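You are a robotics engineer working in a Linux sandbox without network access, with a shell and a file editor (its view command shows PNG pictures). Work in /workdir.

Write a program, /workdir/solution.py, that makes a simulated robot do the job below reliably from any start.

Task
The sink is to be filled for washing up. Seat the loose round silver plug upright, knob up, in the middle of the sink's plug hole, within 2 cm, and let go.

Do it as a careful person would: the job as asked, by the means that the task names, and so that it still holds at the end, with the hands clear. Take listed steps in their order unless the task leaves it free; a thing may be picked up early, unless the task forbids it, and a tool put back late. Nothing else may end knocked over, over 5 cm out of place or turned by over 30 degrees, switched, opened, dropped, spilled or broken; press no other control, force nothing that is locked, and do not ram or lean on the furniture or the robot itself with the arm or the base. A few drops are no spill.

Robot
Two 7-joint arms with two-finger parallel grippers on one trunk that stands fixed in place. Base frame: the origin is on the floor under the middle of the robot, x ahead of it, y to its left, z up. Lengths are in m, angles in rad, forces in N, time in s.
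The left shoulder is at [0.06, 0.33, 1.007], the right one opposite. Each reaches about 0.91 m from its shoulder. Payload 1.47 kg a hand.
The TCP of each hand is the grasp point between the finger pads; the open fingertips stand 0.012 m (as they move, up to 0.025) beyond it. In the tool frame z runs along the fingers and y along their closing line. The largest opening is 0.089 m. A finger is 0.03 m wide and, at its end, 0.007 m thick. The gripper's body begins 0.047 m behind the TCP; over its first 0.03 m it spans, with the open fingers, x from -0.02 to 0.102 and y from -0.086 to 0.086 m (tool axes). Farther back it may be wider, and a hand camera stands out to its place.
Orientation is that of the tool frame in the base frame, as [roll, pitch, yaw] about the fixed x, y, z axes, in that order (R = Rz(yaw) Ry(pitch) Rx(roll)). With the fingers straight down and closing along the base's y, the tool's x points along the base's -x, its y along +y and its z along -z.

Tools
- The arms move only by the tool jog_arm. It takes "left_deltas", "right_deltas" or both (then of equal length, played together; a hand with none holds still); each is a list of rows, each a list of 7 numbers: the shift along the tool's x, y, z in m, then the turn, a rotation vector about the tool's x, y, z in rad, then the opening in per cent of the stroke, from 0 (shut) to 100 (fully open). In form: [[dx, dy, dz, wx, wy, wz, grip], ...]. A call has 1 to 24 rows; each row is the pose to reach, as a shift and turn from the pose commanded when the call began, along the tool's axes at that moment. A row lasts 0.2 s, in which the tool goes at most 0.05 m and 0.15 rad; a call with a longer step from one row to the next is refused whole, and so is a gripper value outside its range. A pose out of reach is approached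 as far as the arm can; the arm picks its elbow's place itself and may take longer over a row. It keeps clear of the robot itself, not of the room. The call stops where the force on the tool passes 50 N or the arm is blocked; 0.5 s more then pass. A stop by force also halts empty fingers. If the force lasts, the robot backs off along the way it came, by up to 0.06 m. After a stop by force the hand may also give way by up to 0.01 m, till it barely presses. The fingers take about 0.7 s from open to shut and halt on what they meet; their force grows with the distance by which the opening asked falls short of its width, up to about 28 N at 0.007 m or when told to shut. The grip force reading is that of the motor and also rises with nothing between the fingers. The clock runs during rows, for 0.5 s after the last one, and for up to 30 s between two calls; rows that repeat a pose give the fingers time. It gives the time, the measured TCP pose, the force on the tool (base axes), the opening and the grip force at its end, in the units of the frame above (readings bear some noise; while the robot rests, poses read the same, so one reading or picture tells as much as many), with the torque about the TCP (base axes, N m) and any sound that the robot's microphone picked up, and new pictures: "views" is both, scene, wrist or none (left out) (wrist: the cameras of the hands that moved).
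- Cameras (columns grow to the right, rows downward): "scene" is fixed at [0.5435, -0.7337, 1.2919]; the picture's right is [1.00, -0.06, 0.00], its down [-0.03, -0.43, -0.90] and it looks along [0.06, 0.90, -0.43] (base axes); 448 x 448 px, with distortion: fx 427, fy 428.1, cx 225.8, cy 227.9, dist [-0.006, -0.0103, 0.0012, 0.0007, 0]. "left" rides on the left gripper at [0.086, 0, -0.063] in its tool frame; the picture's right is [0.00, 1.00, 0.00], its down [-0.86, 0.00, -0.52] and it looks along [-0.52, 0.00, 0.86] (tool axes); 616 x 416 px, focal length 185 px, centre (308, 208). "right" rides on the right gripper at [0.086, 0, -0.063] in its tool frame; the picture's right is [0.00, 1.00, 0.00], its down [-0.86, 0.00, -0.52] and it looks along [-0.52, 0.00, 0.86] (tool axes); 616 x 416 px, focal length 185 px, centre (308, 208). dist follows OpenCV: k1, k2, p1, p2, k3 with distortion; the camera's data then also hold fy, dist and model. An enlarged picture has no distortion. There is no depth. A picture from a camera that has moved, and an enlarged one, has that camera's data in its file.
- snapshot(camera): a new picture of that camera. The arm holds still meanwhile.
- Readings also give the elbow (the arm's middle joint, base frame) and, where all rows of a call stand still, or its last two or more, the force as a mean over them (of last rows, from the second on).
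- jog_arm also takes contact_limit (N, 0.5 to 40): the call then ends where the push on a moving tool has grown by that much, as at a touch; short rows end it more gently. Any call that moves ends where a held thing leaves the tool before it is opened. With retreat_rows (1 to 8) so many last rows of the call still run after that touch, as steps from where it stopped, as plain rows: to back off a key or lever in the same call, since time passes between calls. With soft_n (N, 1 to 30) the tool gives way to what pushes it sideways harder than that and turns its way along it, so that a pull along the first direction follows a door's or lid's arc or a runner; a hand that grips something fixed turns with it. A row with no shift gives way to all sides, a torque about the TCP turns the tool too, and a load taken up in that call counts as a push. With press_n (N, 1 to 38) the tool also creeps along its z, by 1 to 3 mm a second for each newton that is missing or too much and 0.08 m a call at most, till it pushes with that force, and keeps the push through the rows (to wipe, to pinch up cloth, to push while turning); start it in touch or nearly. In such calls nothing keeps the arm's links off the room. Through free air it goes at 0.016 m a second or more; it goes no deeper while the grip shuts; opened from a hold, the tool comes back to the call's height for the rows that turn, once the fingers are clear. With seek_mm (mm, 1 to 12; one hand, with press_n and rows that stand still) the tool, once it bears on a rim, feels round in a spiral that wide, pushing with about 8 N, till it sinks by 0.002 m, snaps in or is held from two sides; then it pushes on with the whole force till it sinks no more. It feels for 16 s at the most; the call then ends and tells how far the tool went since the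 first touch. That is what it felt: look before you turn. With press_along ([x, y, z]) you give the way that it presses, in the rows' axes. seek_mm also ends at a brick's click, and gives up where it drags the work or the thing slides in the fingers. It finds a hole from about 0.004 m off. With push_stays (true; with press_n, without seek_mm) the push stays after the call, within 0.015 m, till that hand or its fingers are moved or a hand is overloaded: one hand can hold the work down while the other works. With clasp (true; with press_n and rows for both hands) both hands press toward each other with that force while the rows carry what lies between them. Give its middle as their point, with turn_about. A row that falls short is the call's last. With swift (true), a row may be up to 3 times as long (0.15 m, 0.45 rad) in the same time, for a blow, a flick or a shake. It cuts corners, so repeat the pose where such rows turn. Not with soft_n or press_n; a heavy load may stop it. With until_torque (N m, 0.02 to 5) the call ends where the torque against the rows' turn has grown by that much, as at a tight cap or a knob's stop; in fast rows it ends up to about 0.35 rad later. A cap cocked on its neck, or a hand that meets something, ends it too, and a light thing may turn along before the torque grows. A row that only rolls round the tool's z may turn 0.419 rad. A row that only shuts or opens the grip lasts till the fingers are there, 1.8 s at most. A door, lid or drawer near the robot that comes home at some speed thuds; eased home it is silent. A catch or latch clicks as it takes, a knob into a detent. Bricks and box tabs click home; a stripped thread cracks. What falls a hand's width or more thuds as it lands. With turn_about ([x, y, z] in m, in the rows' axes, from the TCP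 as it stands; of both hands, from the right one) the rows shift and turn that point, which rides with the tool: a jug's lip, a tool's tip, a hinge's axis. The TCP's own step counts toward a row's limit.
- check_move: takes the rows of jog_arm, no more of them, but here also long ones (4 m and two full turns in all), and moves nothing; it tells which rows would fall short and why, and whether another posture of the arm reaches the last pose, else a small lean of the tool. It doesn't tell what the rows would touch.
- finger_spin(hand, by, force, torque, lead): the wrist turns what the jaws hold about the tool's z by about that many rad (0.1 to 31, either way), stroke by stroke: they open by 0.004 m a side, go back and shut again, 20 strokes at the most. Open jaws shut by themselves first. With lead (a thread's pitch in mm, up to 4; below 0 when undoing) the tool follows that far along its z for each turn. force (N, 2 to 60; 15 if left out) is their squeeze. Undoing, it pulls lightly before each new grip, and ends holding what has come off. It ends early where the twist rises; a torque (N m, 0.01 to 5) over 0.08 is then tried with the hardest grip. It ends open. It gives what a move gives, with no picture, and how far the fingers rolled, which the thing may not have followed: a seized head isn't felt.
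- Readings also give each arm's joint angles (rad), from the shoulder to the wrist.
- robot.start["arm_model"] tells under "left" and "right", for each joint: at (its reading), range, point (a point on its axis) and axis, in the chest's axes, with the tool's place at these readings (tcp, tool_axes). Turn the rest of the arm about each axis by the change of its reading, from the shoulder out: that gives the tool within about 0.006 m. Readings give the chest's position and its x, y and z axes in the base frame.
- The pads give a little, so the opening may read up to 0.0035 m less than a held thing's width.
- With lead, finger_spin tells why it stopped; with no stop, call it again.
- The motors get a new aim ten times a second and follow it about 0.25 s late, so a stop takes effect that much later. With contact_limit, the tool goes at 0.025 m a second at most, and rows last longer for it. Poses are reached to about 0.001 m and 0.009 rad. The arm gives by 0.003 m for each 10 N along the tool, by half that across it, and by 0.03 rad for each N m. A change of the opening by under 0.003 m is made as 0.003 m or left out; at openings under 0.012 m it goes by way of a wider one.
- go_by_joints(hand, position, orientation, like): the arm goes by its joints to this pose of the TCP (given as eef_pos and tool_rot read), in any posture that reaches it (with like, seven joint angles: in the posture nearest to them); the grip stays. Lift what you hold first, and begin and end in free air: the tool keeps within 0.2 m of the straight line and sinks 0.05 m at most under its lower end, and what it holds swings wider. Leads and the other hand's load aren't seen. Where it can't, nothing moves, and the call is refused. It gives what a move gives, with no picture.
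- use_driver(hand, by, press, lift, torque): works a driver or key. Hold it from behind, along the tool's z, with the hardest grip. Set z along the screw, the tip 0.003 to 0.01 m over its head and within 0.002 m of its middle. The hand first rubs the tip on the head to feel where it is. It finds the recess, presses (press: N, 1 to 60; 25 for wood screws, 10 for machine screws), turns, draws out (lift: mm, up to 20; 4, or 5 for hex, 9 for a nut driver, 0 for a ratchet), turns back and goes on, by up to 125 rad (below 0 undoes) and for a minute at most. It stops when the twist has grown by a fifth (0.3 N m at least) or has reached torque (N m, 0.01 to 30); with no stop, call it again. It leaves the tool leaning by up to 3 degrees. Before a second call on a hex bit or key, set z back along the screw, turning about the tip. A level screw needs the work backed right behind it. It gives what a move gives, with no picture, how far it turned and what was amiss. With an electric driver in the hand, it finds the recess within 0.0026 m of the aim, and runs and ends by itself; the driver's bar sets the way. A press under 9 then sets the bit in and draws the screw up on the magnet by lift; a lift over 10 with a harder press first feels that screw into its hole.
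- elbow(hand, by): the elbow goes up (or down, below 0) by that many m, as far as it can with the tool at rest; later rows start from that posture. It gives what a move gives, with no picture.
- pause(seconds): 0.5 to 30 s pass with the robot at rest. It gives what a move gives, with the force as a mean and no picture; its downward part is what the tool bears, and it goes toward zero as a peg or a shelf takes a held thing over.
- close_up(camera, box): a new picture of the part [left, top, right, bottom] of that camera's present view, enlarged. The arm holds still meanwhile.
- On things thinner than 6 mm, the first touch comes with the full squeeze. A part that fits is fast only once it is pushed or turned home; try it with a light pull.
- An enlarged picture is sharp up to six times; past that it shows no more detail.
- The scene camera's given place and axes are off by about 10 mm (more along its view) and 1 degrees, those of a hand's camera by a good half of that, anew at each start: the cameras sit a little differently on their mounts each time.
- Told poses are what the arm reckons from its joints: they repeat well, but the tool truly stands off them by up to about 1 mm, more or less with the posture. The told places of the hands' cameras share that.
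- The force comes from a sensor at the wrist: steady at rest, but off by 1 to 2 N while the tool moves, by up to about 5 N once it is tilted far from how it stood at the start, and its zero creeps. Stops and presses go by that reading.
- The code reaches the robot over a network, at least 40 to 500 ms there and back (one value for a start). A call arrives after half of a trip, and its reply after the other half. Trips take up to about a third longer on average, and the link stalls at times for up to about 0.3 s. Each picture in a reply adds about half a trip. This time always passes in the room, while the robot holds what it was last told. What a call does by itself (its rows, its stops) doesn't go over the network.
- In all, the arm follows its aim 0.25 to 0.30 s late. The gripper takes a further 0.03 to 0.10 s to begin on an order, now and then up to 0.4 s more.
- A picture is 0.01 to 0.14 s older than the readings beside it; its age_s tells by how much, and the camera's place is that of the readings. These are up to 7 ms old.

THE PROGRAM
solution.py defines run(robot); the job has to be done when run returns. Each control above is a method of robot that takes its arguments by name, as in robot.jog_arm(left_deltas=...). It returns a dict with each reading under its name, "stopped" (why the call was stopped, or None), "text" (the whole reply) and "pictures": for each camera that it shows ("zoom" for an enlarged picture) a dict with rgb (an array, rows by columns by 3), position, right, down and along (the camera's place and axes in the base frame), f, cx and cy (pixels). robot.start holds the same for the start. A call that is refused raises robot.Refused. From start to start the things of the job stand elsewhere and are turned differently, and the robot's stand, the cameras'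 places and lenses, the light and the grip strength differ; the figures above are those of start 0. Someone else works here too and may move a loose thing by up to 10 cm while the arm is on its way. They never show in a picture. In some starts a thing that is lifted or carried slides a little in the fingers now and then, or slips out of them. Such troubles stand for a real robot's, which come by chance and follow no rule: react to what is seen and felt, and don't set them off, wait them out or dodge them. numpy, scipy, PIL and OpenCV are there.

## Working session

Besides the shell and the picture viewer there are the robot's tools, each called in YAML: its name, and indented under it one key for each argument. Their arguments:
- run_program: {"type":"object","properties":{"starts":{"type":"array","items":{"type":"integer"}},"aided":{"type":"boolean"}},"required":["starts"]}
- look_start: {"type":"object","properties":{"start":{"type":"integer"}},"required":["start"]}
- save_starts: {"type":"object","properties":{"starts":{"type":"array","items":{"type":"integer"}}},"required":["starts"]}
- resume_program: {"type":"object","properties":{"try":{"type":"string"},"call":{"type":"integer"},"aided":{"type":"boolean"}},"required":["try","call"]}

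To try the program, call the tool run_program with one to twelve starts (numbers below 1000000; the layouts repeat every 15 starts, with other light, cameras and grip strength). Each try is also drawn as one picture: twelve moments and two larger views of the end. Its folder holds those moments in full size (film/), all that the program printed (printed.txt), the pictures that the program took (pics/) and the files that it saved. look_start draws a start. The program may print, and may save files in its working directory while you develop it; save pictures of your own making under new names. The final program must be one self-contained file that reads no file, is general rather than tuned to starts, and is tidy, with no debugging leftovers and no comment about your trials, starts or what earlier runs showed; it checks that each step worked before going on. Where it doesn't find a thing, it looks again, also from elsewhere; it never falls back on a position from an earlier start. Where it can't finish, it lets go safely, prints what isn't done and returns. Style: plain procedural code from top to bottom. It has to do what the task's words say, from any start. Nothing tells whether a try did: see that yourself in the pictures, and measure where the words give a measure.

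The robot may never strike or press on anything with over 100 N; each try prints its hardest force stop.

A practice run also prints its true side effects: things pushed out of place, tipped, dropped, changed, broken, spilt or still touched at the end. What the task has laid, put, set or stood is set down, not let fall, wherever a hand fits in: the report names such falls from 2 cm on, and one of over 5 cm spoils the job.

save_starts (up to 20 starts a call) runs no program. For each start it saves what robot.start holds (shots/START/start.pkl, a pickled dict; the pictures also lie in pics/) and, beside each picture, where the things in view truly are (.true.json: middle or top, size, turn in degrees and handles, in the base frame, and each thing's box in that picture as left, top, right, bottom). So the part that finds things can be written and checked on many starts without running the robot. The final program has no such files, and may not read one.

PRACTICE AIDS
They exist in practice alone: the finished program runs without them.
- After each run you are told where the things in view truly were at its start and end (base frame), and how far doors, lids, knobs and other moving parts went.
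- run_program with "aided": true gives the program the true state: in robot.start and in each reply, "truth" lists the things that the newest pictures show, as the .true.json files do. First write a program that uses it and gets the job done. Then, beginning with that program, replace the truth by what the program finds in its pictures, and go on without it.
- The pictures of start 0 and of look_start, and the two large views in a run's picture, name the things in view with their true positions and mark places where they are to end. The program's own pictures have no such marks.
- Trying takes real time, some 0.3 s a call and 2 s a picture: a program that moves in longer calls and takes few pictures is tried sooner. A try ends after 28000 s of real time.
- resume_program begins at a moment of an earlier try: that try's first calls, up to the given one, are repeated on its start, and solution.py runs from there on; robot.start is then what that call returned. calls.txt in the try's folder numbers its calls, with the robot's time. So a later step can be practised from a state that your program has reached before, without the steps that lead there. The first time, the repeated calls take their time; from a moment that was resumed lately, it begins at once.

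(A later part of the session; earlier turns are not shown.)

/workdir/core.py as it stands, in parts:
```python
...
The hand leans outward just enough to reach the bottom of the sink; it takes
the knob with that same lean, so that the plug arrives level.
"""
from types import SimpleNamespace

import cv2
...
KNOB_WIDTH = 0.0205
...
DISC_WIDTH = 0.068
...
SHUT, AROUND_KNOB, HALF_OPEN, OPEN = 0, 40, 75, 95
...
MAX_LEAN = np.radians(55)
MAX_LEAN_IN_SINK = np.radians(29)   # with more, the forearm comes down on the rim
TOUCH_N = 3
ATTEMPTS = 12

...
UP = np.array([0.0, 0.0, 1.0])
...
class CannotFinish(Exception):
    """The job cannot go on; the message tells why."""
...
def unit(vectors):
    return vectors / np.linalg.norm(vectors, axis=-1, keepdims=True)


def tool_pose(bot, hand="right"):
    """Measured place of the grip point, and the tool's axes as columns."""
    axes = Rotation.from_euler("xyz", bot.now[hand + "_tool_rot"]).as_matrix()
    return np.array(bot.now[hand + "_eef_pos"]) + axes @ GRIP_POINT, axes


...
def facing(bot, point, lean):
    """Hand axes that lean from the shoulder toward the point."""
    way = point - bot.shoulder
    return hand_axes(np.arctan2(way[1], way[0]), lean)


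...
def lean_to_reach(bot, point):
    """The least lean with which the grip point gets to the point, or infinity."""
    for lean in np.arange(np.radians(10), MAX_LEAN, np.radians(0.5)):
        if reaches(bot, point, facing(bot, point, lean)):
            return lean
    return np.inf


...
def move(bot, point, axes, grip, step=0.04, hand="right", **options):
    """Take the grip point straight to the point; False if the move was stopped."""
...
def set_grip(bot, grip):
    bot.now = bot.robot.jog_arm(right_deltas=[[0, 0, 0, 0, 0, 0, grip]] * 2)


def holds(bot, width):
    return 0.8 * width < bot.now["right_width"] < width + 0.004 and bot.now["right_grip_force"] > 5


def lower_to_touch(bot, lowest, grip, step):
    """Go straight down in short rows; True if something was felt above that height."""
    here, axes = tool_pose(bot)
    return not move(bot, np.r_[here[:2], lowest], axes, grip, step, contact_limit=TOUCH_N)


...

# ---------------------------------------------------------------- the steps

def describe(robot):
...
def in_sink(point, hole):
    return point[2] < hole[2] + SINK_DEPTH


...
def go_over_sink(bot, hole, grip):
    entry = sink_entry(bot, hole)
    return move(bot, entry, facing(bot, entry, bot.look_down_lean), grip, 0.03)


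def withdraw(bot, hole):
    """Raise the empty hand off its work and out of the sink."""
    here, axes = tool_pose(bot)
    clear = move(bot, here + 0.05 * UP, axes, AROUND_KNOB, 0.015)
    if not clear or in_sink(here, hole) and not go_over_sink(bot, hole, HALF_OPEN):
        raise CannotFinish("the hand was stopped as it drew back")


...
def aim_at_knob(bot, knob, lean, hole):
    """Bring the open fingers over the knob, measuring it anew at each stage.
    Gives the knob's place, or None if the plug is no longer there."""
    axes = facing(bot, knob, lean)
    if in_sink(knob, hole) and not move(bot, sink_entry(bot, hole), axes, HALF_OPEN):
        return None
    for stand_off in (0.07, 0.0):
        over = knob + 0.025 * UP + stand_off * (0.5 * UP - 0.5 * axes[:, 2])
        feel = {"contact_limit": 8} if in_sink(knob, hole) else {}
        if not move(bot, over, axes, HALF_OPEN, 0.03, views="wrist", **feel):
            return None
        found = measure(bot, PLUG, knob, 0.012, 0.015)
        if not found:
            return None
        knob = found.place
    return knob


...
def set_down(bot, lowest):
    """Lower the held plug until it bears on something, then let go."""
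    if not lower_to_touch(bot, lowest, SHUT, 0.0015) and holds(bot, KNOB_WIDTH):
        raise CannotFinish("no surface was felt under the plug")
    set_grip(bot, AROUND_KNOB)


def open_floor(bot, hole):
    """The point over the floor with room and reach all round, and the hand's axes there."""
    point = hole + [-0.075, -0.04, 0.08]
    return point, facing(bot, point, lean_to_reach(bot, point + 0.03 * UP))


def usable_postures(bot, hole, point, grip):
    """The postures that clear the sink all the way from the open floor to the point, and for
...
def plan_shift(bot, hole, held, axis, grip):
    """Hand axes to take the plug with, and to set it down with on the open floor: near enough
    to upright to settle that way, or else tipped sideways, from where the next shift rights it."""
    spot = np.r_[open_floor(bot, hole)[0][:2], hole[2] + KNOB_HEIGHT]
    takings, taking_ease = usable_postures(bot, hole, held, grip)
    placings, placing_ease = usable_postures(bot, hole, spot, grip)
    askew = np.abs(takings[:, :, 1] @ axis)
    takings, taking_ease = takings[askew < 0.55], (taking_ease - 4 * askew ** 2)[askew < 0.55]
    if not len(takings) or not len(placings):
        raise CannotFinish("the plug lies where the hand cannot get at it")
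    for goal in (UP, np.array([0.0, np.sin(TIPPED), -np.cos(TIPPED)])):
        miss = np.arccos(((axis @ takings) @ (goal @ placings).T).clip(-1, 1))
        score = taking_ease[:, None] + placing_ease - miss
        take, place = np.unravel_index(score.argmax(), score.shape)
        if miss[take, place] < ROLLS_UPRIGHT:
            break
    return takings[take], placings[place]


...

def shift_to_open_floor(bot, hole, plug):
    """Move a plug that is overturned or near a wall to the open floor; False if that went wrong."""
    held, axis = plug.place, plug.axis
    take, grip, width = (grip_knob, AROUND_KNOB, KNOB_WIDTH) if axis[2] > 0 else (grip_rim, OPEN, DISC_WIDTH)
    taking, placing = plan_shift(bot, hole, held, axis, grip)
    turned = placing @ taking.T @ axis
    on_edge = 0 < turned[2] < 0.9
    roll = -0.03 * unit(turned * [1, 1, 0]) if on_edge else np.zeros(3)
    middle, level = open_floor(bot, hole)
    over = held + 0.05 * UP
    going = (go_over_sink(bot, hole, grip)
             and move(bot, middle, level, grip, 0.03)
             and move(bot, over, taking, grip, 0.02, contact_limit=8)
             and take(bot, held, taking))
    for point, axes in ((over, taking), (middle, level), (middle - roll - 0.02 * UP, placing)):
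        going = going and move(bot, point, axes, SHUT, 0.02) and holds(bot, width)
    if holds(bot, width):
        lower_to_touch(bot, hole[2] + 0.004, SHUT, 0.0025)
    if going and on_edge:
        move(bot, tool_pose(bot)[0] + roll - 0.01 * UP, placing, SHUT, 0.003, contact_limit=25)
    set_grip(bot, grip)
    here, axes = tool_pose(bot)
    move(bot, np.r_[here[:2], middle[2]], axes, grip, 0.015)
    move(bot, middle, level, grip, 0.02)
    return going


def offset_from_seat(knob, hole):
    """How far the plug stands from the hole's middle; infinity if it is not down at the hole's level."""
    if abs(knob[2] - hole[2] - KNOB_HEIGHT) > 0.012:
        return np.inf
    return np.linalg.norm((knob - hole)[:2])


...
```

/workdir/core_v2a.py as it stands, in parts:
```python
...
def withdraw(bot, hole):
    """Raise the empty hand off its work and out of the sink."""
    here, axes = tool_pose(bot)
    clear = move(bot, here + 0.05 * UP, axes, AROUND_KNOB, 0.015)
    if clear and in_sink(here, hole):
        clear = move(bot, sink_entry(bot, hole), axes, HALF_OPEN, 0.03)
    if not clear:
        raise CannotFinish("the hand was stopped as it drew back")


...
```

```bash
cd /workdir && python3 - <<'E'
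s=open('core.py').read()
def rep(a,b,n=1):
    global s
    assert s.count(a)==n,(a,s.count(a))
    s=s.replace(a,b)
def between(a,b,new):
    global s
    i=s.index(a);j=s.index(b,i)
    s=s[:i]+new+s[j:]
rep('''the knob with that same lean, so that the plug arrives level.
"""''','''the knob with that same lean, so that the plug arrives level.
After every move of the plug the camera finds it anew. A plug that has fallen
into the sink is first brought to the open floor and, if need be, turned over.
"""''')
between("def shift_to_open_floor(","def offset_from_seat(",'''def shift_to_open_floor(bot, hole, plug):
    """Move a plug that is overturned or near a wall to the open floor; False if that went wrong."""
    take, grip, width = (grip_knob, AROUND_KNOB, KNOB_WIDTH) if plug.axis[2] > 0 else (grip_rim, OPEN, DISC_WIDTH)
    taking, placing = plan_shift(bot, hole, plug.place, plug.axis, grip)
    # A plug that will come down on its rim is rolled toward upright before it is let go.
    turned = placing @ taking.T @ plug.axis
    on_rim = 0 < turned[2] < 0.9
    roll = -0.03 * unit(turned * [1, 1, 0]) if on_rim else np.zeros(3)
    middle, level = open_floor(bot, hole)
    over_plug = plug.place + 0.05 * UP
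    way = ((over_plug, taking), (middle, level), (middle - roll - 0.02 * UP, placing))

    if not (go_over_sink(bot, hole, grip) and move(bot, middle, level, grip, 0.03)):
        raise CannotFinish("the hand was stopped on its way into the sink")
    shifted = (move(bot, over_plug, taking, grip, 0.02, contact_limit=BUMP_N)
               and take(bot, plug.place, taking)
               and all(move(bot, point, axes, SHUT, 0.02) and holds(bot, width) for point, axes in way))
    landed = holds(bot, width) and lower_to_touch(bot, hole[2] + 0.004, SHUT, 0.0025)
    if shifted and landed and on_rim:
        move(bot, tool_pose(bot)[0] + roll - 0.01 * UP, placing, SHUT, 0.003, contact_limit=ROLL_N)
    set_grip(bot, grip)
    here, axes = tool_pose(bot)
    if not (move(bot, np.r_[here[:2], middle[2]], axes, grip, 0.015) and move(bot, middle, level, grip, 0.02)):
        raise CannotFinish("the hand was stopped as it drew back")
    return shifted and landed


# ---------------------------------------------------------------- the job

''')
rep("TOUCH_N = 3\n","TOUCH_N, BUMP_N, ROLL_N = 3, 8, 25\n")
rep('{"contact_limit": 8}','{"contact_limit": BUMP_N}')
rep("# ---------------------------------------------------------------- the steps\n","# ---------------------------------------------------------------- finding and carrying\n")
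rep("def open_floor(","# ---------------------------------------------------------------- a plug that has fallen into the sink\n\ndef open_floor(")
rep('''    if not clear or in_sink(here, hole) and not go_over_sink(bot, hole, HALF_OPEN):
''','''    if clear and in_sink(here, hole):
        clear = go_over_sink(bot, hole, HALF_OPEN)
    if not clear:
''')
rep("    spot = np.r_[open_floor","    target = np.r_[open_floor")
rep("usable_postures(bot, hole, spot, grip)","usable_postures(bot, hole, target, grip)")
open('core.py','w').write(s)
E
awk 'length>120' core.py; python3 -m pyflakes core.py 2>&1 | head; cat core.py
```

```text
python3.13: No module named pyflakes
"""Seat the loose sink plug in the plug hole, knob up, with the right hand.

The hand is turned so that its camera rides on the far side and looks down.
Plug and plug hole are both found as stacks of level circles of known size.
The hand leans outward just enough to reach the bottom of the sink; it takes
the knob with that same lean, so that the plug arrives level.
After every move of the plug the camera finds it anew. A plug that has fallen
into the sink is first brought to the open floor and, if need be, turned over.
"""
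from types import SimpleNamespace

import cv2
import numpy as np
from scipy.ndimage import map_coordinates
from scipy.optimize import least_squares
from scipy.spatial.transform import Rotation

# Circles as (radius, height), from the middle of the hole, of the knob and of the plug's disc.
HOLE = ((0.0457, 0.0), (0.0308, 0.0), (0.0205, 0.0005))
PLUG = ((0.0337, -0.0175), (0.0270, -0.0145), (0.0090, 0.003))
UNDERSIDE = ((0.0340, 0.0), (0.0320, -0.004), (0.0048, 0.0045))
KNOB_WIDTH = 0.0205
KNOB_HEIGHT = 0.0235            # knob's middle over what the plug stands on
DISC_WIDTH = 0.068
DISC_HEIGHT = 0.023             # an overturned plug's disc over the floor
TIPPED = np.radians(41)         # slope of a plug that rests on its knob and its rim
ROLLS_UPRIGHT = np.radians(84)  # set on its rim with less tilt, the plug can be rolled upright
SINK_DEPTH = 0.175
SINK_FLOOR = np.array([[-0.193, -0.205], [0.133, 0.205]])      # corners, from the hole
WALL_SLOPE = 0.1
SEATED_WITHIN = 0.008           # farther off than this, the plug is set again
ALLOWED_OFFSET = 0.02
BARE_HOLE_SCORE = 0.7           # share of the hole's rings that shows when nothing covers it

GRIP_POINT = np.array([-0.005, 0.0, 0.018])     # the knob's place in the tool frame
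RIM_DEPTH = 0.008               # the disc is held this much deeper in the fingers
STROKE = 0.089
# One half of the shut hand as balls (x, y, z, radius) in the tool frame.
FINGER_BALLS = np.array([[0.011, 0.003, 0.018, 0.004], [-0.011, 0.003, 0.018, 0.004], [0.0, 0.024, -0.052, 0.02]])
HAND_BALLS = np.array([[0.086, 0.005, -0.063, 0.02], [-0.04, 0.0, -0.088, 0.027], [0.0, 0.015, -0.10, 0.038],
                       [0.0, 0.01, -0.145, 0.04], [0.0, 0.005, -0.19, 0.04]])
ARM_RADIUS = 0.04
FOREARM_ASIDE = 0.055           # the forearm meets the wrist from the right
SHUT, AROUND_KNOB, HALF_OPEN, OPEN = 0, 40, 75, 95
REACH_MARGIN = 0.009            # keeps the elbow slightly bent
MAX_LEAN = np.radians(55)
MAX_LEAN_IN_SINK = np.radians(29)   # with more, the forearm comes down on the rim
TOUCH_N, BUMP_N, ROLL_N = 3, 8, 25
ATTEMPTS = 12

# Places in free air from which to look over the work area.
LOOKOUTS = np.array([[0.62, -0.05, 1.10], [0.60, 0.06, 1.08], [0.70, -0.25, 1.08], [0.50, -0.15, 1.14]])
HOLE_HEIGHTS = np.arange(0.66, 0.86, 0.015)
# The knob's heights over the hole: on the sink's floor, or on the worktop.
KNOB_LEVELS = KNOB_HEIGHT + np.r_[0.0, 0.008, SINK_DEPTH + np.array([-0.014, -0.006, 0.002])]
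# Views of the hole that calibrate the camera: offset from the hole, heading, lean.
CALIBRATION_VIEWS = (((-0.11, 0.05, 0.26), -0.8, 0.35), ((-0.13, 0.0, 0.26), 0.1, 0.9),
                     ((-0.14, 0.0, 0.25), 0.1, 0.1), ((-0.10, -0.03, 0.26), 1.0, 0.4))

UP = np.array([0.0, 0.0, 1.0])
ANGLES = np.linspace(0, 2 * np.pi, 72, endpoint=False)
CIRCLE = np.stack([np.cos(ANGLES), np.sin(ANGLES), np.zeros_like(ANGLES)], axis=1)
# Where the knob of an overturned plug can point: straight down, or aslant in any direction.
OVERTURNED = np.r_[[-UP], np.sin(TIPPED) * CIRCLE[::3] - np.cos(TIPPED) * UP]
# Hand axes to choose from in tight places: any heading the wrist allows, tilted either way.
TILTS = np.radians(np.arange(-40, 41, 4))
POSTURES = Rotation.from_euler("xyz", np.stack(np.meshgrid(TILTS, TILTS, np.arange(-2.3, 2.7, 0.15)), axis=-1)
                               .reshape(-1, 3)).as_matrix() @ np.diag([1.0, -1.0, -1.0])


class CannotFinish(Exception):
    """The job cannot go on; the message tells why."""


# ---------------------------------------------------------------- moving

def unit(vectors):
    return vectors / np.linalg.norm(vectors, axis=-1, keepdims=True)


def tool_pose(bot, hand="right"):
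    """Measured place of the grip point, and the tool's axes as columns."""
    axes = Rotation.from_euler("xyz", bot.now[hand + "_tool_rot"]).as_matrix()
    return np.array(bot.now[hand + "_eef_pos"]) + axes @ GRIP_POINT, axes


def hand_axes(heading, lean):
    """Fingers down, camera toward the heading, fingertips swung that way by the lean."""
    return Rotation.from_euler("yz", [-lean, heading]).as_matrix() @ np.diag([1.0, -1.0, -1.0])


def facing(bot, point, lean):
    """Hand axes that lean from the shoulder toward the point."""
    way = point - bot.shoulder
    return hand_axes(np.arctan2(way[1], way[0]), lean)


def wrist_place(bot, point, axes):
    """Where the wrist joint is for these hand axes: behind the hand, offset toward the shoulder."""
    fingers = axes[..., 2]
    behind = point - axes @ GRIP_POINT - bot.hand_length * fingers
    return behind + bot.wrist_offset * unit(np.cross(fingers, np.cross(bot.shoulder - behind, fingers)))


def reaches(bot, point, axes):
    stretch = np.linalg.norm(wrist_place(bot, point, axes) - bot.shoulder, axis=-1)
    return stretch < bot.arm_length - REACH_MARGIN


def lean_to_reach(bot, point):
    """The least lean with which the grip point gets to the point, or infinity."""
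    for lean in np.arange(np.radians(10), MAX_LEAN, np.radians(0.5)):
        if reaches(bot, point, facing(bot, point, lean)):
            return lean
    return np.inf


def room_in_sink(bot, hole, point, axes, grip):
    """How far hand, wrist and forearm, taken as balls, keep from the sink's walls and rim;
    negative if they meet its floor or the point is out of reach."""
    balls = np.r_[HAND_BALLS, FINGER_BALLS + [0, STROKE * grip / 200, 0, 0]]
    balls = np.r_[balls, balls * [1, -1, 1, 1]]
    hand = point + (balls[:, :3] - GRIP_POINT) @ np.swapaxes(axes, -1, -2)
    wrist = wrist_place(bot, point, axes)
    inward = unit(bot.shoulder - wrist)
    forearm = wrist + FOREARM_ASIDE * unit(np.cross(inward, axes[..., 2]))
    places = np.concatenate([hand, np.stack([wrist, forearm, forearm + 0.06 * inward], axis=-2)], axis=-2) - hole
    flat, height = places[..., :2], places[..., 2]
    from_wall = np.minimum(flat - SINK_FLOOR[0], SINK_FLOOR[1] - flat).min(axis=-1) + WALL_SLOPE * height
    radii = np.r_[balls[:, 3], [ARM_RADIUS] * 3]
    room = (np.hypot(from_wall.clip(0), (height - SINK_DEPTH).clip(0)) - radii).min(axis=-1)
    return np.where(reaches(bot, point, axes) & (height > radii).all(axis=-1), room, -1.0)


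def move(bot, point, axes, grip, step=0.04, hand="right", **options):
    """Take the grip point straight to the point; False if the move was stopped."""
    for _ in range(6):
        here, start = tool_pose(bot, hand)
        shift = start.T @ (point - axes @ GRIP_POINT - here) + GRIP_POINT
        turn = Rotation.from_matrix(start.T @ axes).as_rotvec()
        count = int(max(np.linalg.norm(shift) / step, np.linalg.norm(turn) / 0.13)) + 1
        rows = [[*(shift * k / count).tolist(), *(turn * k / count).tolist(), grip]
                for k in range(1, min(count, 24) + 1)]
        bot.now = bot.robot.jog_arm(**{hand + "_deltas": rows}, **options)
        if bot.now["stopped"]:
            return False
        if count <= 24:
            return True
    return False


def arrive(bot, point, axes, grip, within, **options):
    """Move, and correct once if need be; True if the grip point got that near."""
    for _ in range(2):
        if not move(bot, point, axes, grip, **options):
            return False
        if np.linalg.norm(tool_pose(bot)[0] - point) < within:
            return True
    return False


def set_grip(bot, grip):
    bot.now = bot.robot.jog_arm(right_deltas=[[0, 0, 0, 0, 0, 0, grip]] * 2)


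def holds(bot, width):
    return 0.8 * width < bot.now["right_width"] < width + 0.004 and bot.now["right_grip_force"] > 5


def lower_to_touch(bot, lowest, grip, step):
    """Go straight down in short rows; True if something was felt above that height."""
    here, axes = tool_pose(bot)
    return not move(bot, np.r_[here[:2], lowest], axes, grip, step, contact_limit=TOUCH_N)


# ---------------------------------------------------------------- seeing

def camera_axes(pic):
    return np.column_stack([pic["right"], pic["down"], pic["along"]])


def with_true_mount(pic, mount):
    """The picture with its camera shifted and turned by the mount's error."""
    told = camera_axes(pic)
    right, down, along = (told @ Rotation.from_rotvec(mount[3:]).as_matrix()).T
    return dict(pic, position=pic["position"] + told @ mount[:3], right=right, down=down, along=along)


def project(pic, points):
    """Pixels of points, as column + 1j * row."""
    local = (points - pic["position"]) @ camera_axes(pic)
    middle = complex(pic["cx"] - 0.5, pic["cy"] - 0.5)
    return middle + pic["f"] * (local[..., 0] + 1j * local[..., 1]) / local[..., 2]


def unproject(pic, column, row, depth):
    local = [(column + 0.5 - pic["cx"]) / pic["f"], (row + 0.5 - pic["cy"]) / pic["f"], 1.0]
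    return pic["position"] + depth * (camera_axes(pic) @ local)


def edge_field(pic):
    """Edge directions as complex numbers of doubled angle, so that neither the sign nor the
    strength of an edge matters: polished steel shows whatever it mirrors."""
    shade = cv2.GaussianBlur(np.log(pic["rgb"].astype(np.float32).mean(axis=2) + 20), (0, 0), 1.0)
    down, right = np.gradient(shade)
    slope = right + 1j * down
    return slope ** 2 / (np.abs(slope) ** 2 + 0.02 ** 2)


def edges_apart_from_hole(pic, hole):
    """The edge field less the plug hole's own rings."""
    field = edge_field(pic)
    rows, columns = np.indices(field.shape)
    outward = columns + 1j * rows - project(pic, hole)
    on_hole = np.abs(outward) < 1.1 * HOLE[0][0] * pic["f"] / ((hole - pic["position"]) @ pic["along"])
    return np.where(on_hole & (np.abs(np.angle(field * np.conj(outward) ** 2)) < 0.6), 0, field)


def blurred(field, sigma):
    return cv2.GaussianBlur(field.real, (0, 0), sigma) + 1j * cv2.GaussianBlur(field.imag, (0, 0), sigma)


def circle_scores(pic, field, shape, places, axis=UP):
    """For each circle of the shape at each place: the share of it that runs along edges."""
    across = unit(np.cross(axis, [1.0, 0.0, 0.0]))
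    ring = CIRCLE @ np.array([across, np.cross(axis, across), axis])
    scores = []
    for radius, height in shape:
        pixels = project(pic, places[:, None] + radius * ring + height * axis)
        tangent = np.roll(pixels, 1, axis=1) - np.roll(pixels, -1, axis=1)
        edges = map_coordinates(field, [pixels.imag, pixels.real], order=1)
        scores.append(-(edges * np.conj(tangent / np.abs(tangent)) ** 2).real.mean(axis=1))
    return np.array(scores)


def fit_shape(pic, field, shape, guess, aside, above, axis=UP):
    """Where the shape fits best, at most about so far aside of and above or below the guess."""
    sight = guess - pic["position"]
    pixels_per_m = pic["f"] / (sight @ pic["along"])
    directions = np.array([pic["right"], pic["down"], sight / 0.06])
    best, step, reach = guess, 0.002, int(np.ceil(aside / 0.002))
    while step > 0.0001:
        grid = np.mgrid[-reach:reach + 1, -reach:reach + 1, -5:6].reshape(3, -1).T
        places = best + step * grid @ directions
        places = places[np.abs(places[:, 2] - guess[2]) <= above]
        soft = blurred(field, max(0.6, 0.45 * step * pixels_per_m))
        scores = circle_scores(pic, soft, shape, places, axis)
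        winner = scores.mean(axis=0).argmax()
        best, step, reach = places[winner], step / 2.5, 4
    score, weakest = scores[:, winner].mean(), scores[:, winner].min()
    return SimpleNamespace(place=best, axis=axis, pic=pic, score=score, convincing=score > 0.45 and weakest > 0.3)


def candidates(pic, shape, heights):
    """The likeliest places of the shape at these heights, in a picture taken straight down."""
    field = edge_field(pic)
    peaks = []
    for depth in pic["position"][2] - heights:
        if depth < 0.1:
            continue
        radii = [pic["f"] * radius / (depth - height) for radius, height in shape[:2]]
        span = np.arange(-int(radii[0]) - 3, int(radii[0]) + 4)
        offset = span[None, :] + 1j * span[:, None]
        bands = [np.exp(-(np.abs(offset) - radius) ** 2) for radius in radii]
        kernel = sum(band / band.sum() for band in bands) * np.exp(2j * np.angle(offset))
        match = cv2.filter2D(field.real, -1, kernel.real) + cv2.filter2D(field.imag, -1, kernel.imag)
        for _ in range(5):
            row, column = np.unravel_index(match.argmax(), match.shape)
            place = unproject(pic, column, row, depth - shape[0][1]) - shape[0][1] * UP
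            score = match[row, column] + circle_scores(pic, field, shape[2:], place[None]).item()
            peaks.append((score, complex(column, row), place))
            cv2.circle(match, (int(column), int(row)), int(radii[0]), 0, -1)
    chosen = []
    for _, pixel, place in sorted(peaks, key=lambda peak: -peak[0]):
        apart = 0.5 * shape[0][0] * pic["f"] / (pic["position"][2] - place[2])
        if all(abs(pixel - other) > apart or abs(place[2] - spot[2]) > 0.1 for other, spot in chosen):
            chosen.append((pixel, place))
    return [place for _, place in chosen[:6]]


def look_down(bot, lookout):
    """A picture taken straight down from the lookout."""
    if not move(bot, lookout, facing(bot, lookout, bot.look_down_lean), OPEN, views="wrist"):
        raise CannotFinish("the arm was stopped on its way to look")
    return with_true_mount(bot.now["pictures"]["right"], bot.mount)


def enlarge(bot, point, radius):
    """An enlarged picture of what lies within the radius of the point, or None if that is out of view."""
    view = with_true_mount(bot.now["pictures"]["right"], bot.mount)
    rows, columns = view["rgb"].shape[:2]
    depth = (point - view["position"]) @ view["along"]
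    if depth < 0.05:
        return None
    middle = project(view, point)
    if not (0 < middle.real < columns and 0 < middle.imag < rows):
        return None
    half_high = int(np.clip(view["f"] * (radius + 0.012) / depth, rows / 12, rows / 2))
    half_wide = half_high * columns // rows
    column = int(np.clip(middle.real, half_wide, columns - half_wide))
    row = int(np.clip(middle.imag, half_high, rows - half_high))
    box = [column - half_wide, row - half_high, column + half_wide, row + half_high]
    return with_true_mount(bot.robot.close_up(camera="right", box=box)["pictures"]["zoom"], bot.mount)


def measure(bot, shape, guess, aside, above):
    """The level shape's fit in an enlarged picture round the guess, or None if it is not there."""
< truncated lines 309-345 >
... range(4):
        guess = places[scores.argmax()]
        scores[np.linalg.norm(places - guess, axis=1) < 0.015] = -1
        pic = enlarge(bot, guess, DISC_WIDTH / 2 + 0.008)
        if pic is not None:
            field = edges_apart_from_hole(pic, hole)
            fits += [fit_shape(pic, field, UNDERSIDE, guess, 0.008, 0.004, axis) for axis in OVERTURNED]
    return max((fit for fit in fits if fit.convincing), key=lambda fit: fit.score, default=None)


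# ---------------------------------------------------------------- finding and carrying

def describe(robot):
    """The program's state, with the right arm's dimensions."""
    model = robot.start["arm_model"]["right"]
    shoulder, elbow, wrist = (np.array(model["point"][joint]) for joint in (1, 3, 5))
    bot = SimpleNamespace(robot=robot, now=robot.start, mount=np.zeros(6))
    bot.shoulder = robot.start["chest position"] + shoulder @ np.array(robot.start["chest axes"])
    bot.arm_length = np.linalg.norm(elbow - shoulder) + np.linalg.norm(wrist - elbow)
    back = np.array(model["tool_axes"]) @ (wrist - model["tcp"])
    bot.wrist_offset, bot.hand_length = np.hypot(back[0], back[1]), -back[2]
    bot.look_down_lean = np.arccos(robot.start["pictures"]["right"]["along"] @ tool_pose(bot)[1][:, 2])
    return bot


def make_ready(bot):
    """Park the left hand aside, and start the right one's half turn the way its wrist allows."""
    left, axes = tool_pose(bot, "left")
    if left[1] < 0.4 and not move(bot, np.array([0.35, 0.42, left[2]]), axes, OPEN, hand="left"):
        raise CannotFinish("the left hand could not be moved aside")
    right, axes = tool_pose(bot)
    heading = np.arctan2(axes[1, 0], axes[0, 0])
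    heading += np.clip(bot.now["right_joint angles"][6], -np.pi / 2, np.pi / 2)
    if not move(bot, np.array([0.45, right[1], 1.13]), hand_axes(heading, 0.0), OPEN):
        raise CannotFinish("the right hand could not be turned")


def fit_mount(sightings):
    """The camera mount's error and the hole's place that agree best with all sightings."""
    def misfit(unknowns):
        mount, hole = unknowns[:6], unknowns[6:]
        errors = [mount[:3] / 0.007, mount[3:] / 0.01]
        for sighting in sightings:
            seen = (sighting.place - sighting.pic["position"]) @ camera_axes(sighting.pic)
            camera = with_true_mount(sighting.pic, mount)
            miss = (hole - camera["position"]) @ camera_axes(camera) - seen
            sight = seen / np.linalg.norm(seen)
            in_depth = (miss @ sight) * sight
            errors.append((miss - in_depth) / 0.0007 + in_depth / 0.002)
        return np.concatenate(errors)

    fit = least_squares(misfit, np.r_[np.zeros(6), sightings[0].place], x_scale=0.01, loss="soft_l1", f_scale=2)
    return fit.x[:6], fit.x[6:], np.median(np.abs(fit.fun[6:]))


def find_hole(bot):
    """Find the plug hole and, by viewing it with the hand turned various ways, calibrate the camera."""
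    for lookout in LOOKOUTS:
        found = first_fit(bot, HOLE, candidates(look_down(bot, lookout), HOLE, HOLE_HEIGHTS), 0.09)
        if not found:
            continue
        sightings = [found]
        for offset, heading, lean in CALIBRATION_VIEWS:
            if not move(bot, found.place + offset, hand_axes(heading, lean), OPEN, views="wrist"):
                raise CannotFinish("the arm was stopped over the sink")
            sighting = measure(bot, HOLE, found.place, 0.028, 0.04)
            if sighting:
                sightings.append(sighting)
        mount, hole, misfit = fit_mount(sightings)
        if len(sightings) >= 4 and misfit < 1.5:
            bot.mount = mount
            return hole
    raise CannotFinish("the plug hole was not found")


def in_sink(point, hole):
    return point[2] < hole[2] + SINK_DEPTH


def sink_entry(bot, hole):
    """The point over the sink through which the hand goes in and out."""
    return hole + 0.05 * unit((bot.shoulder - hole) * [1, 1, 0]) + (SINK_DEPTH + 0.06) * UP


def go_over_sink(bot, hole, grip):
    entry = sink_entry(bot, hole)
    return move(bot, entry, facing(bot, entry, bot.look_down_lean), grip, 0.03)


def withdraw(bot, hole):
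    """Raise the empty hand off its work and out of the sink."""
    here, axes = tool_pose(bot)
    clear = move(bot, here + 0.05 * UP, axes, AROUND_KNOB, 0.015)
    if clear and in_sink(here, hole):
        clear = go_over_sink(bot, hole, HALF_OPEN)
    if not clear:
        raise CannotFinish("the hand was stopped as it drew back")


def find_plug(bot, hole, sink_first):
    """The plug's fit: its axis, and the place of its knob or, if it is overturned, of its disc."""
    views = sink_entry(bot, hole) + [[0.0, 0.0, 0.02], [-0.04, 0.07, 0.02], [-0.04, -0.07, 0.02]]
    sink = [(search, view) for search in (spot_upright_plug, spot_overturned_plug) for view in views]
    worktop = [(spot_upright_plug, lookout) for lookout in LOOKOUTS]
    for search, lookout in sink + worktop if sink_first else worktop + sink:
        plug = search(bot, look_down(bot, lookout), hole)
        if plug:
            return plug
    raise CannotFinish("the plug was not found")


def carrying_lean(bot, knob, hole):
    """The lean that reaches both the knob and the hole, or None if the sink leaves no room for it."""
    lean = max(lean_to_reach(bot, hole + KNOB_HEIGHT * UP), lean_to_reach(bot, knob + 0.025 * UP))
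    if not in_sink(knob, hole):
        if lean > MAX_LEAN:
            raise CannotFinish("the plug or its hole is out of reach")
    elif lean > MAX_LEAN_IN_SINK or room_in_sink(bot, hole, knob, facing(bot, knob, lean), HALF_OPEN) < 0.01:
        return None
    return lean


def aim_at_knob(bot, knob, lean, hole):
    """Bring the open fingers over the knob, measuring it anew at each stage.
    Gives the knob's place, or None if the plug is no longer there."""
    axes = facing(bot, knob, lean)
    if in_sink(knob, hole) and not move(bot, sink_entry(bot, hole), axes, HALF_OPEN):
        return None
    for stand_off in (0.07, 0.0):
        over = knob + 0.025 * UP + stand_off * (0.5 * UP - 0.5 * axes[:, 2])
        feel = {"contact_limit": BUMP_N} if in_sink(knob, hole) else {}
        if not move(bot, over, axes, HALF_OPEN, 0.03, views="wrist", **feel):
            return None
        found = measure(bot, PLUG, knob, 0.012, 0.015)
        if not found:
            return None
        knob = found.place
    return knob


def grip_knob(bot, knob, axes):
    """Lower the fingertips onto the disc, either side of the knob, and shut them."""
    if not arrive(bot, knob + 0.004 * UP, axes, AROUND_KNOB, 0.002, step=0.006):
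        return False
    if not lower_to_touch(bot, knob[2] - 0.014, AROUND_KNOB, 0.001):
        return False
    set_grip(bot, SHUT)
    if holds(bot, KNOB_WIDTH):
        return True
    set_grip(bot, AROUND_KNOB)
    return False


def carry(bot, knob, lean, hole):
    """Take the held plug to just over the hole; False if it was lost on the way."""
    over_hole = hole + (KNOB_HEIGHT + 0.025) * UP
    taking, placing = facing(bot, knob, lean), facing(bot, hole, min(lean, MAX_LEAN_IN_SINK))
    if in_sink(knob, hole):
        legs = [(np.r_[knob[:2], over_hole[2]], taking, 0.01)]
    else:
        entry = sink_entry(bot, hole)
        legs = [(np.r_[knob[:2], max(entry[2], knob[2] + 0.03)], taking, 0.012), (entry, placing, 0.035)]
    for point, axes, step in legs + [(over_hole, placing, 0.03)]:
        unhindered = move(bot, point, axes, SHUT, step)
        if not holds(bot, KNOB_WIDTH):
            return False
        if not unhindered:
            raise CannotFinish("the arm was stopped while it carried the plug")
    arrive(bot, over_hole - 0.006 * UP, placing, SHUT, 0.002)
    return holds(bot, KNOB_WIDTH)


def set_down(bot, lowest):
    """Lower the held plug until it bears on something, then let go."""
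    if not lower_to_touch(bot, lowest, SHUT, 0.0015) and holds(bot, KNOB_WIDTH):
        raise CannotFinish("no surface was felt under the plug")
    set_grip(bot, AROUND_KNOB)


# ---------------------------------------------------------------- a plug that has fallen into the sink

def open_floor(bot, hole):
    """The point over the floor with room and reach all round, and the hand's axes there."""
    point = hole + [-0.075, -0.04, 0.08]
    return point, facing(bot, point, lean_to_reach(bot, point + 0.03 * UP))


def usable_postures(bot, hole, point, grip):
    """The postures that clear the sink all the way from the open floor to the point, and for
    each a mark that favours room and an upright hand."""
    start, axes = open_floor(bot, hole)
    turns = Rotation.from_matrix(axes.T @ POSTURES).as_rotvec()
    room = np.min([room_in_sink(bot, hole, start + share * (point - start),
                                axes @ Rotation.from_rotvec(share * turns).as_matrix(), grip)
                   for share in (0.25, 0.5, 0.75, 1.0)], axis=0)
    ease = 25 * np.minimum(room, 0.015) - 0.15 * POSTURES[:, 2, 2] - 0.02 * np.linalg.norm(turns, axis=1)
    return POSTURES[room > 0.002], ease[room > 0.002]


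def plan_shift(bot, hole, held, axis, grip):
    """Hand axes to take the plug with, and to set it down with on the open floor: near enough
    to upright to settle that way, or else tipped sideways, from where the next shift rights it."""
    target = np.r_[open_floor(bot, hole)[0][:2], hole[2] + KNOB_HEIGHT]
    takings, taking_ease = usable_postures(bot, hole, held, grip)
    placings, placing_ease = usable_postures(bot, hole, target, grip)
    askew = np.abs(takings[:, :, 1] @ axis)
    takings, taking_ease = takings[askew < 0.55], (taking_ease - 4 * askew ** 2)[askew < 0.55]
    if not len(takings) or not len(placings):
        raise CannotFinish("the plug lies where the hand cannot get at it")
    for goal in (UP, np.array([0.0, np.sin(TIPPED), -np.cos(TIPPED)])):
        miss = np.arccos(((axis @ takings) @ (goal @ placings).T).clip(-1, 1))
        score = taking_ease[:, None] + placing_ease - miss
        take, place = np.unravel_index(score.argmax(), score.shape)
        if miss[take, place] < ROLLS_UPRIGHT:
            break
    return takings[take], placings[place]


def grip_rim(bot, disc, axes):
    """Lower the fingers either side of the overturned plug's disc, and shut them."""
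    point = disc + RIM_DEPTH * axes[:, 2]
    move(bot, point, axes, OPEN, 0.005, contact_limit=TOUCH_N)
    if np.linalg.norm(tool_pose(bot)[0] - point) > RIM_DEPTH:
        return False
    set_grip(bot, SHUT)
    return holds(bot, DISC_WIDTH)


def shift_to_open_floor(bot, hole, plug):
    """Move a plug that is overturned or near a wall to the open floor; False if that went wrong."""
    take, grip, width = (grip_knob, AROUND_KNOB, KNOB_WIDTH) if plug.axis[2] > 0 else (grip_rim, OPEN, DISC_WIDTH)
    taking, placing = plan_shift(bot, hole, plug.place, plug.axis, grip)
    # A plug that will come down on its rim is rolled toward upright before it is let go.
    turned = placing @ taking.T @ plug.axis
    on_rim = 0 < turned[2] < 0.9
    roll = -0.03 * unit(turned * [1, 1, 0]) if on_rim else np.zeros(3)
    middle, level = open_floor(bot, hole)
    over_plug = plug.place + 0.05 * UP
    way = ((over_plug, taking), (middle, level), (middle - roll - 0.02 * UP, placing))

    if not (go_over_sink(bot, hole, grip) and move(bot, middle, level, grip, 0.03)):
        raise CannotFinish("the hand was stopped on its way into the sink")
    shifted = (move(bot, over_plug, taking, grip, 0.02, contact_limit=BUMP_N)
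               and take(bot, plug.place, taking)
               and all(move(bot, point, axes, SHUT, 0.02) and holds(bot, width) for point, axes in way))
    landed = holds(bot, width) and lower_to_touch(bot, hole[2] + 0.004, SHUT, 0.0025)
    if shifted and landed and on_rim:
        move(bot, tool_pose(bot)[0] + roll - 0.01 * UP, placing, SHUT, 0.003, contact_limit=ROLL_N)
    set_grip(bot, grip)
    here, axes = tool_pose(bot)
    if not (move(bot, np.r_[here[:2], middle[2]], axes, grip, 0.015) and move(bot, middle, level, grip, 0.02)):
        raise CannotFinish("the hand was stopped as it drew back")
    return shifted and landed


# ---------------------------------------------------------------- the job

def offset_from_seat(knob, hole):
    """How far the plug stands from the hole's middle; infinity if it is not down at the hole's level."""
    if abs(knob[2] - hole[2] - KNOB_HEIGHT) > 0.012:
        return np.inf
    return np.linalg.norm((knob - hole)[:2])


def bring_to_hole(bot, knob, lean, hole):
    """Take the upright plug by its knob and set it on the hole."""
    knob = aim_at_knob(bot, knob, lean, hole)
    if knob is None:
        print("The plug is not where it was seen, or the way to it is blocked; looking again.")
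    elif not grip_knob(bot, knob, facing(bot, knob, lean)):
        print("The fingers missed the knob; looking again.")
    elif not carry(bot, knob, lean, hole):
        print("The plug slipped from the fingers; looking again.")
    else:
        set_down(bot, hole[2] + KNOB_HEIGHT - 0.012)


def seat_plug(bot, hole):
    """Fetch and set the plug until it is seen in its seat; gives its distance from the middle."""
    sink_first = False
    for attempt in range(ATTEMPTS + 1):
        plug = find_plug(bot, hole, sink_first)
        upright = plug.axis[2] > 0
        offset = offset_from_seat(plug.place, hole) if upright else np.inf
        if offset < SEATED_WITHIN or attempt == ATTEMPTS:
            return offset
        lean = carrying_lean(bot, plug.place, hole) if upright else None
        if lean:
            bring_to_hole(bot, plug.place, lean, hole)
        elif not shift_to_open_floor(bot, hole, plug):
            print("The plug could not be shifted in the sink; looking again.")
        from_hole = (tool_pose(bot)[0] - hole)[:2]
        sink_first = np.all((SINK_FLOOR[0] < from_hole) & (from_hole < SINK_FLOOR[1]))
        withdraw(bot, hole)


def let_go_safely(bot, hole):
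    """Set down the plug if it is still held, and raise the hand if it is down at the work."""
    if holds(bot, KNOB_WIDTH):
        lower_to_touch(bot, hole[2], SHUT, 0.004)
        set_grip(bot, AROUND_KNOB)
    if tool_pose(bot)[0][2] < sink_entry(bot, hole)[2]:
        withdraw(bot, hole)


def run(robot):
    bot = describe(robot)
    hole = None
    try:
        make_ready(bot)
        hole = find_hole(bot)
        offset = seat_plug(bot, hole)
        if offset < ALLOWED_OFFSET:
            print(f"Done: the plug stands knob up, {offset * 1000:.0f} mm from the middle of the plug hole.")
        else:
            print("Not done: the plug is not in the plug hole after several attempts.")
    except (CannotFinish, robot.Refused) as trouble:
        print(f"Not done: the plug is not seated, because {trouble}.")
        try:
            if hole is not None:
                let_go_safely(bot, hole)
        except (CannotFinish, robot.Refused) as further:
            print(f"The hand is not clear: {further}.")
```

```bash
cd /workdir && grep -l "not where" runs/*/printed.txt; cat > moved_tail.py <<'E'

_n=[0];_carry=carry
def carry(bot,knob,lean,hole):
    if _n[0]: return _carry(bot,knob,lean,hole)
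    p,R=tool_pose(bot);move(bot,p+0.02*UP,R,0,0.02)
    if not holds(bot,KNOB_WIDTH): return False
    _n[0]=1
    rng=np.random.default_rng(int(bot.robot.start['pictures']['right']['rgb'].sum()))
    a=rng.uniform(0.1,2.2)
    q=p+0.1*np.array([np.cos(a),np.sin(a),0])+0.02*UP
    l=max(lean,lean_to_reach(bot,q))
    print('MOVE az %.0f lean %.0f'%(np.degrees(a),np.degrees(l)),end='; ')
    move(bot,q,facing(bot,q,min(l,MAX_LEAN)),0,0.02)
    set_down(bot,p[2]-0.02)
    return False
E
cat core.py moved_tail.py log_tail.py > solution.py
```

```text
runs/017_start1/printed.txt
runs/017_start20/printed.txt
runs/019_start1/printed.txt
runs/019_start5/printed.txt
```

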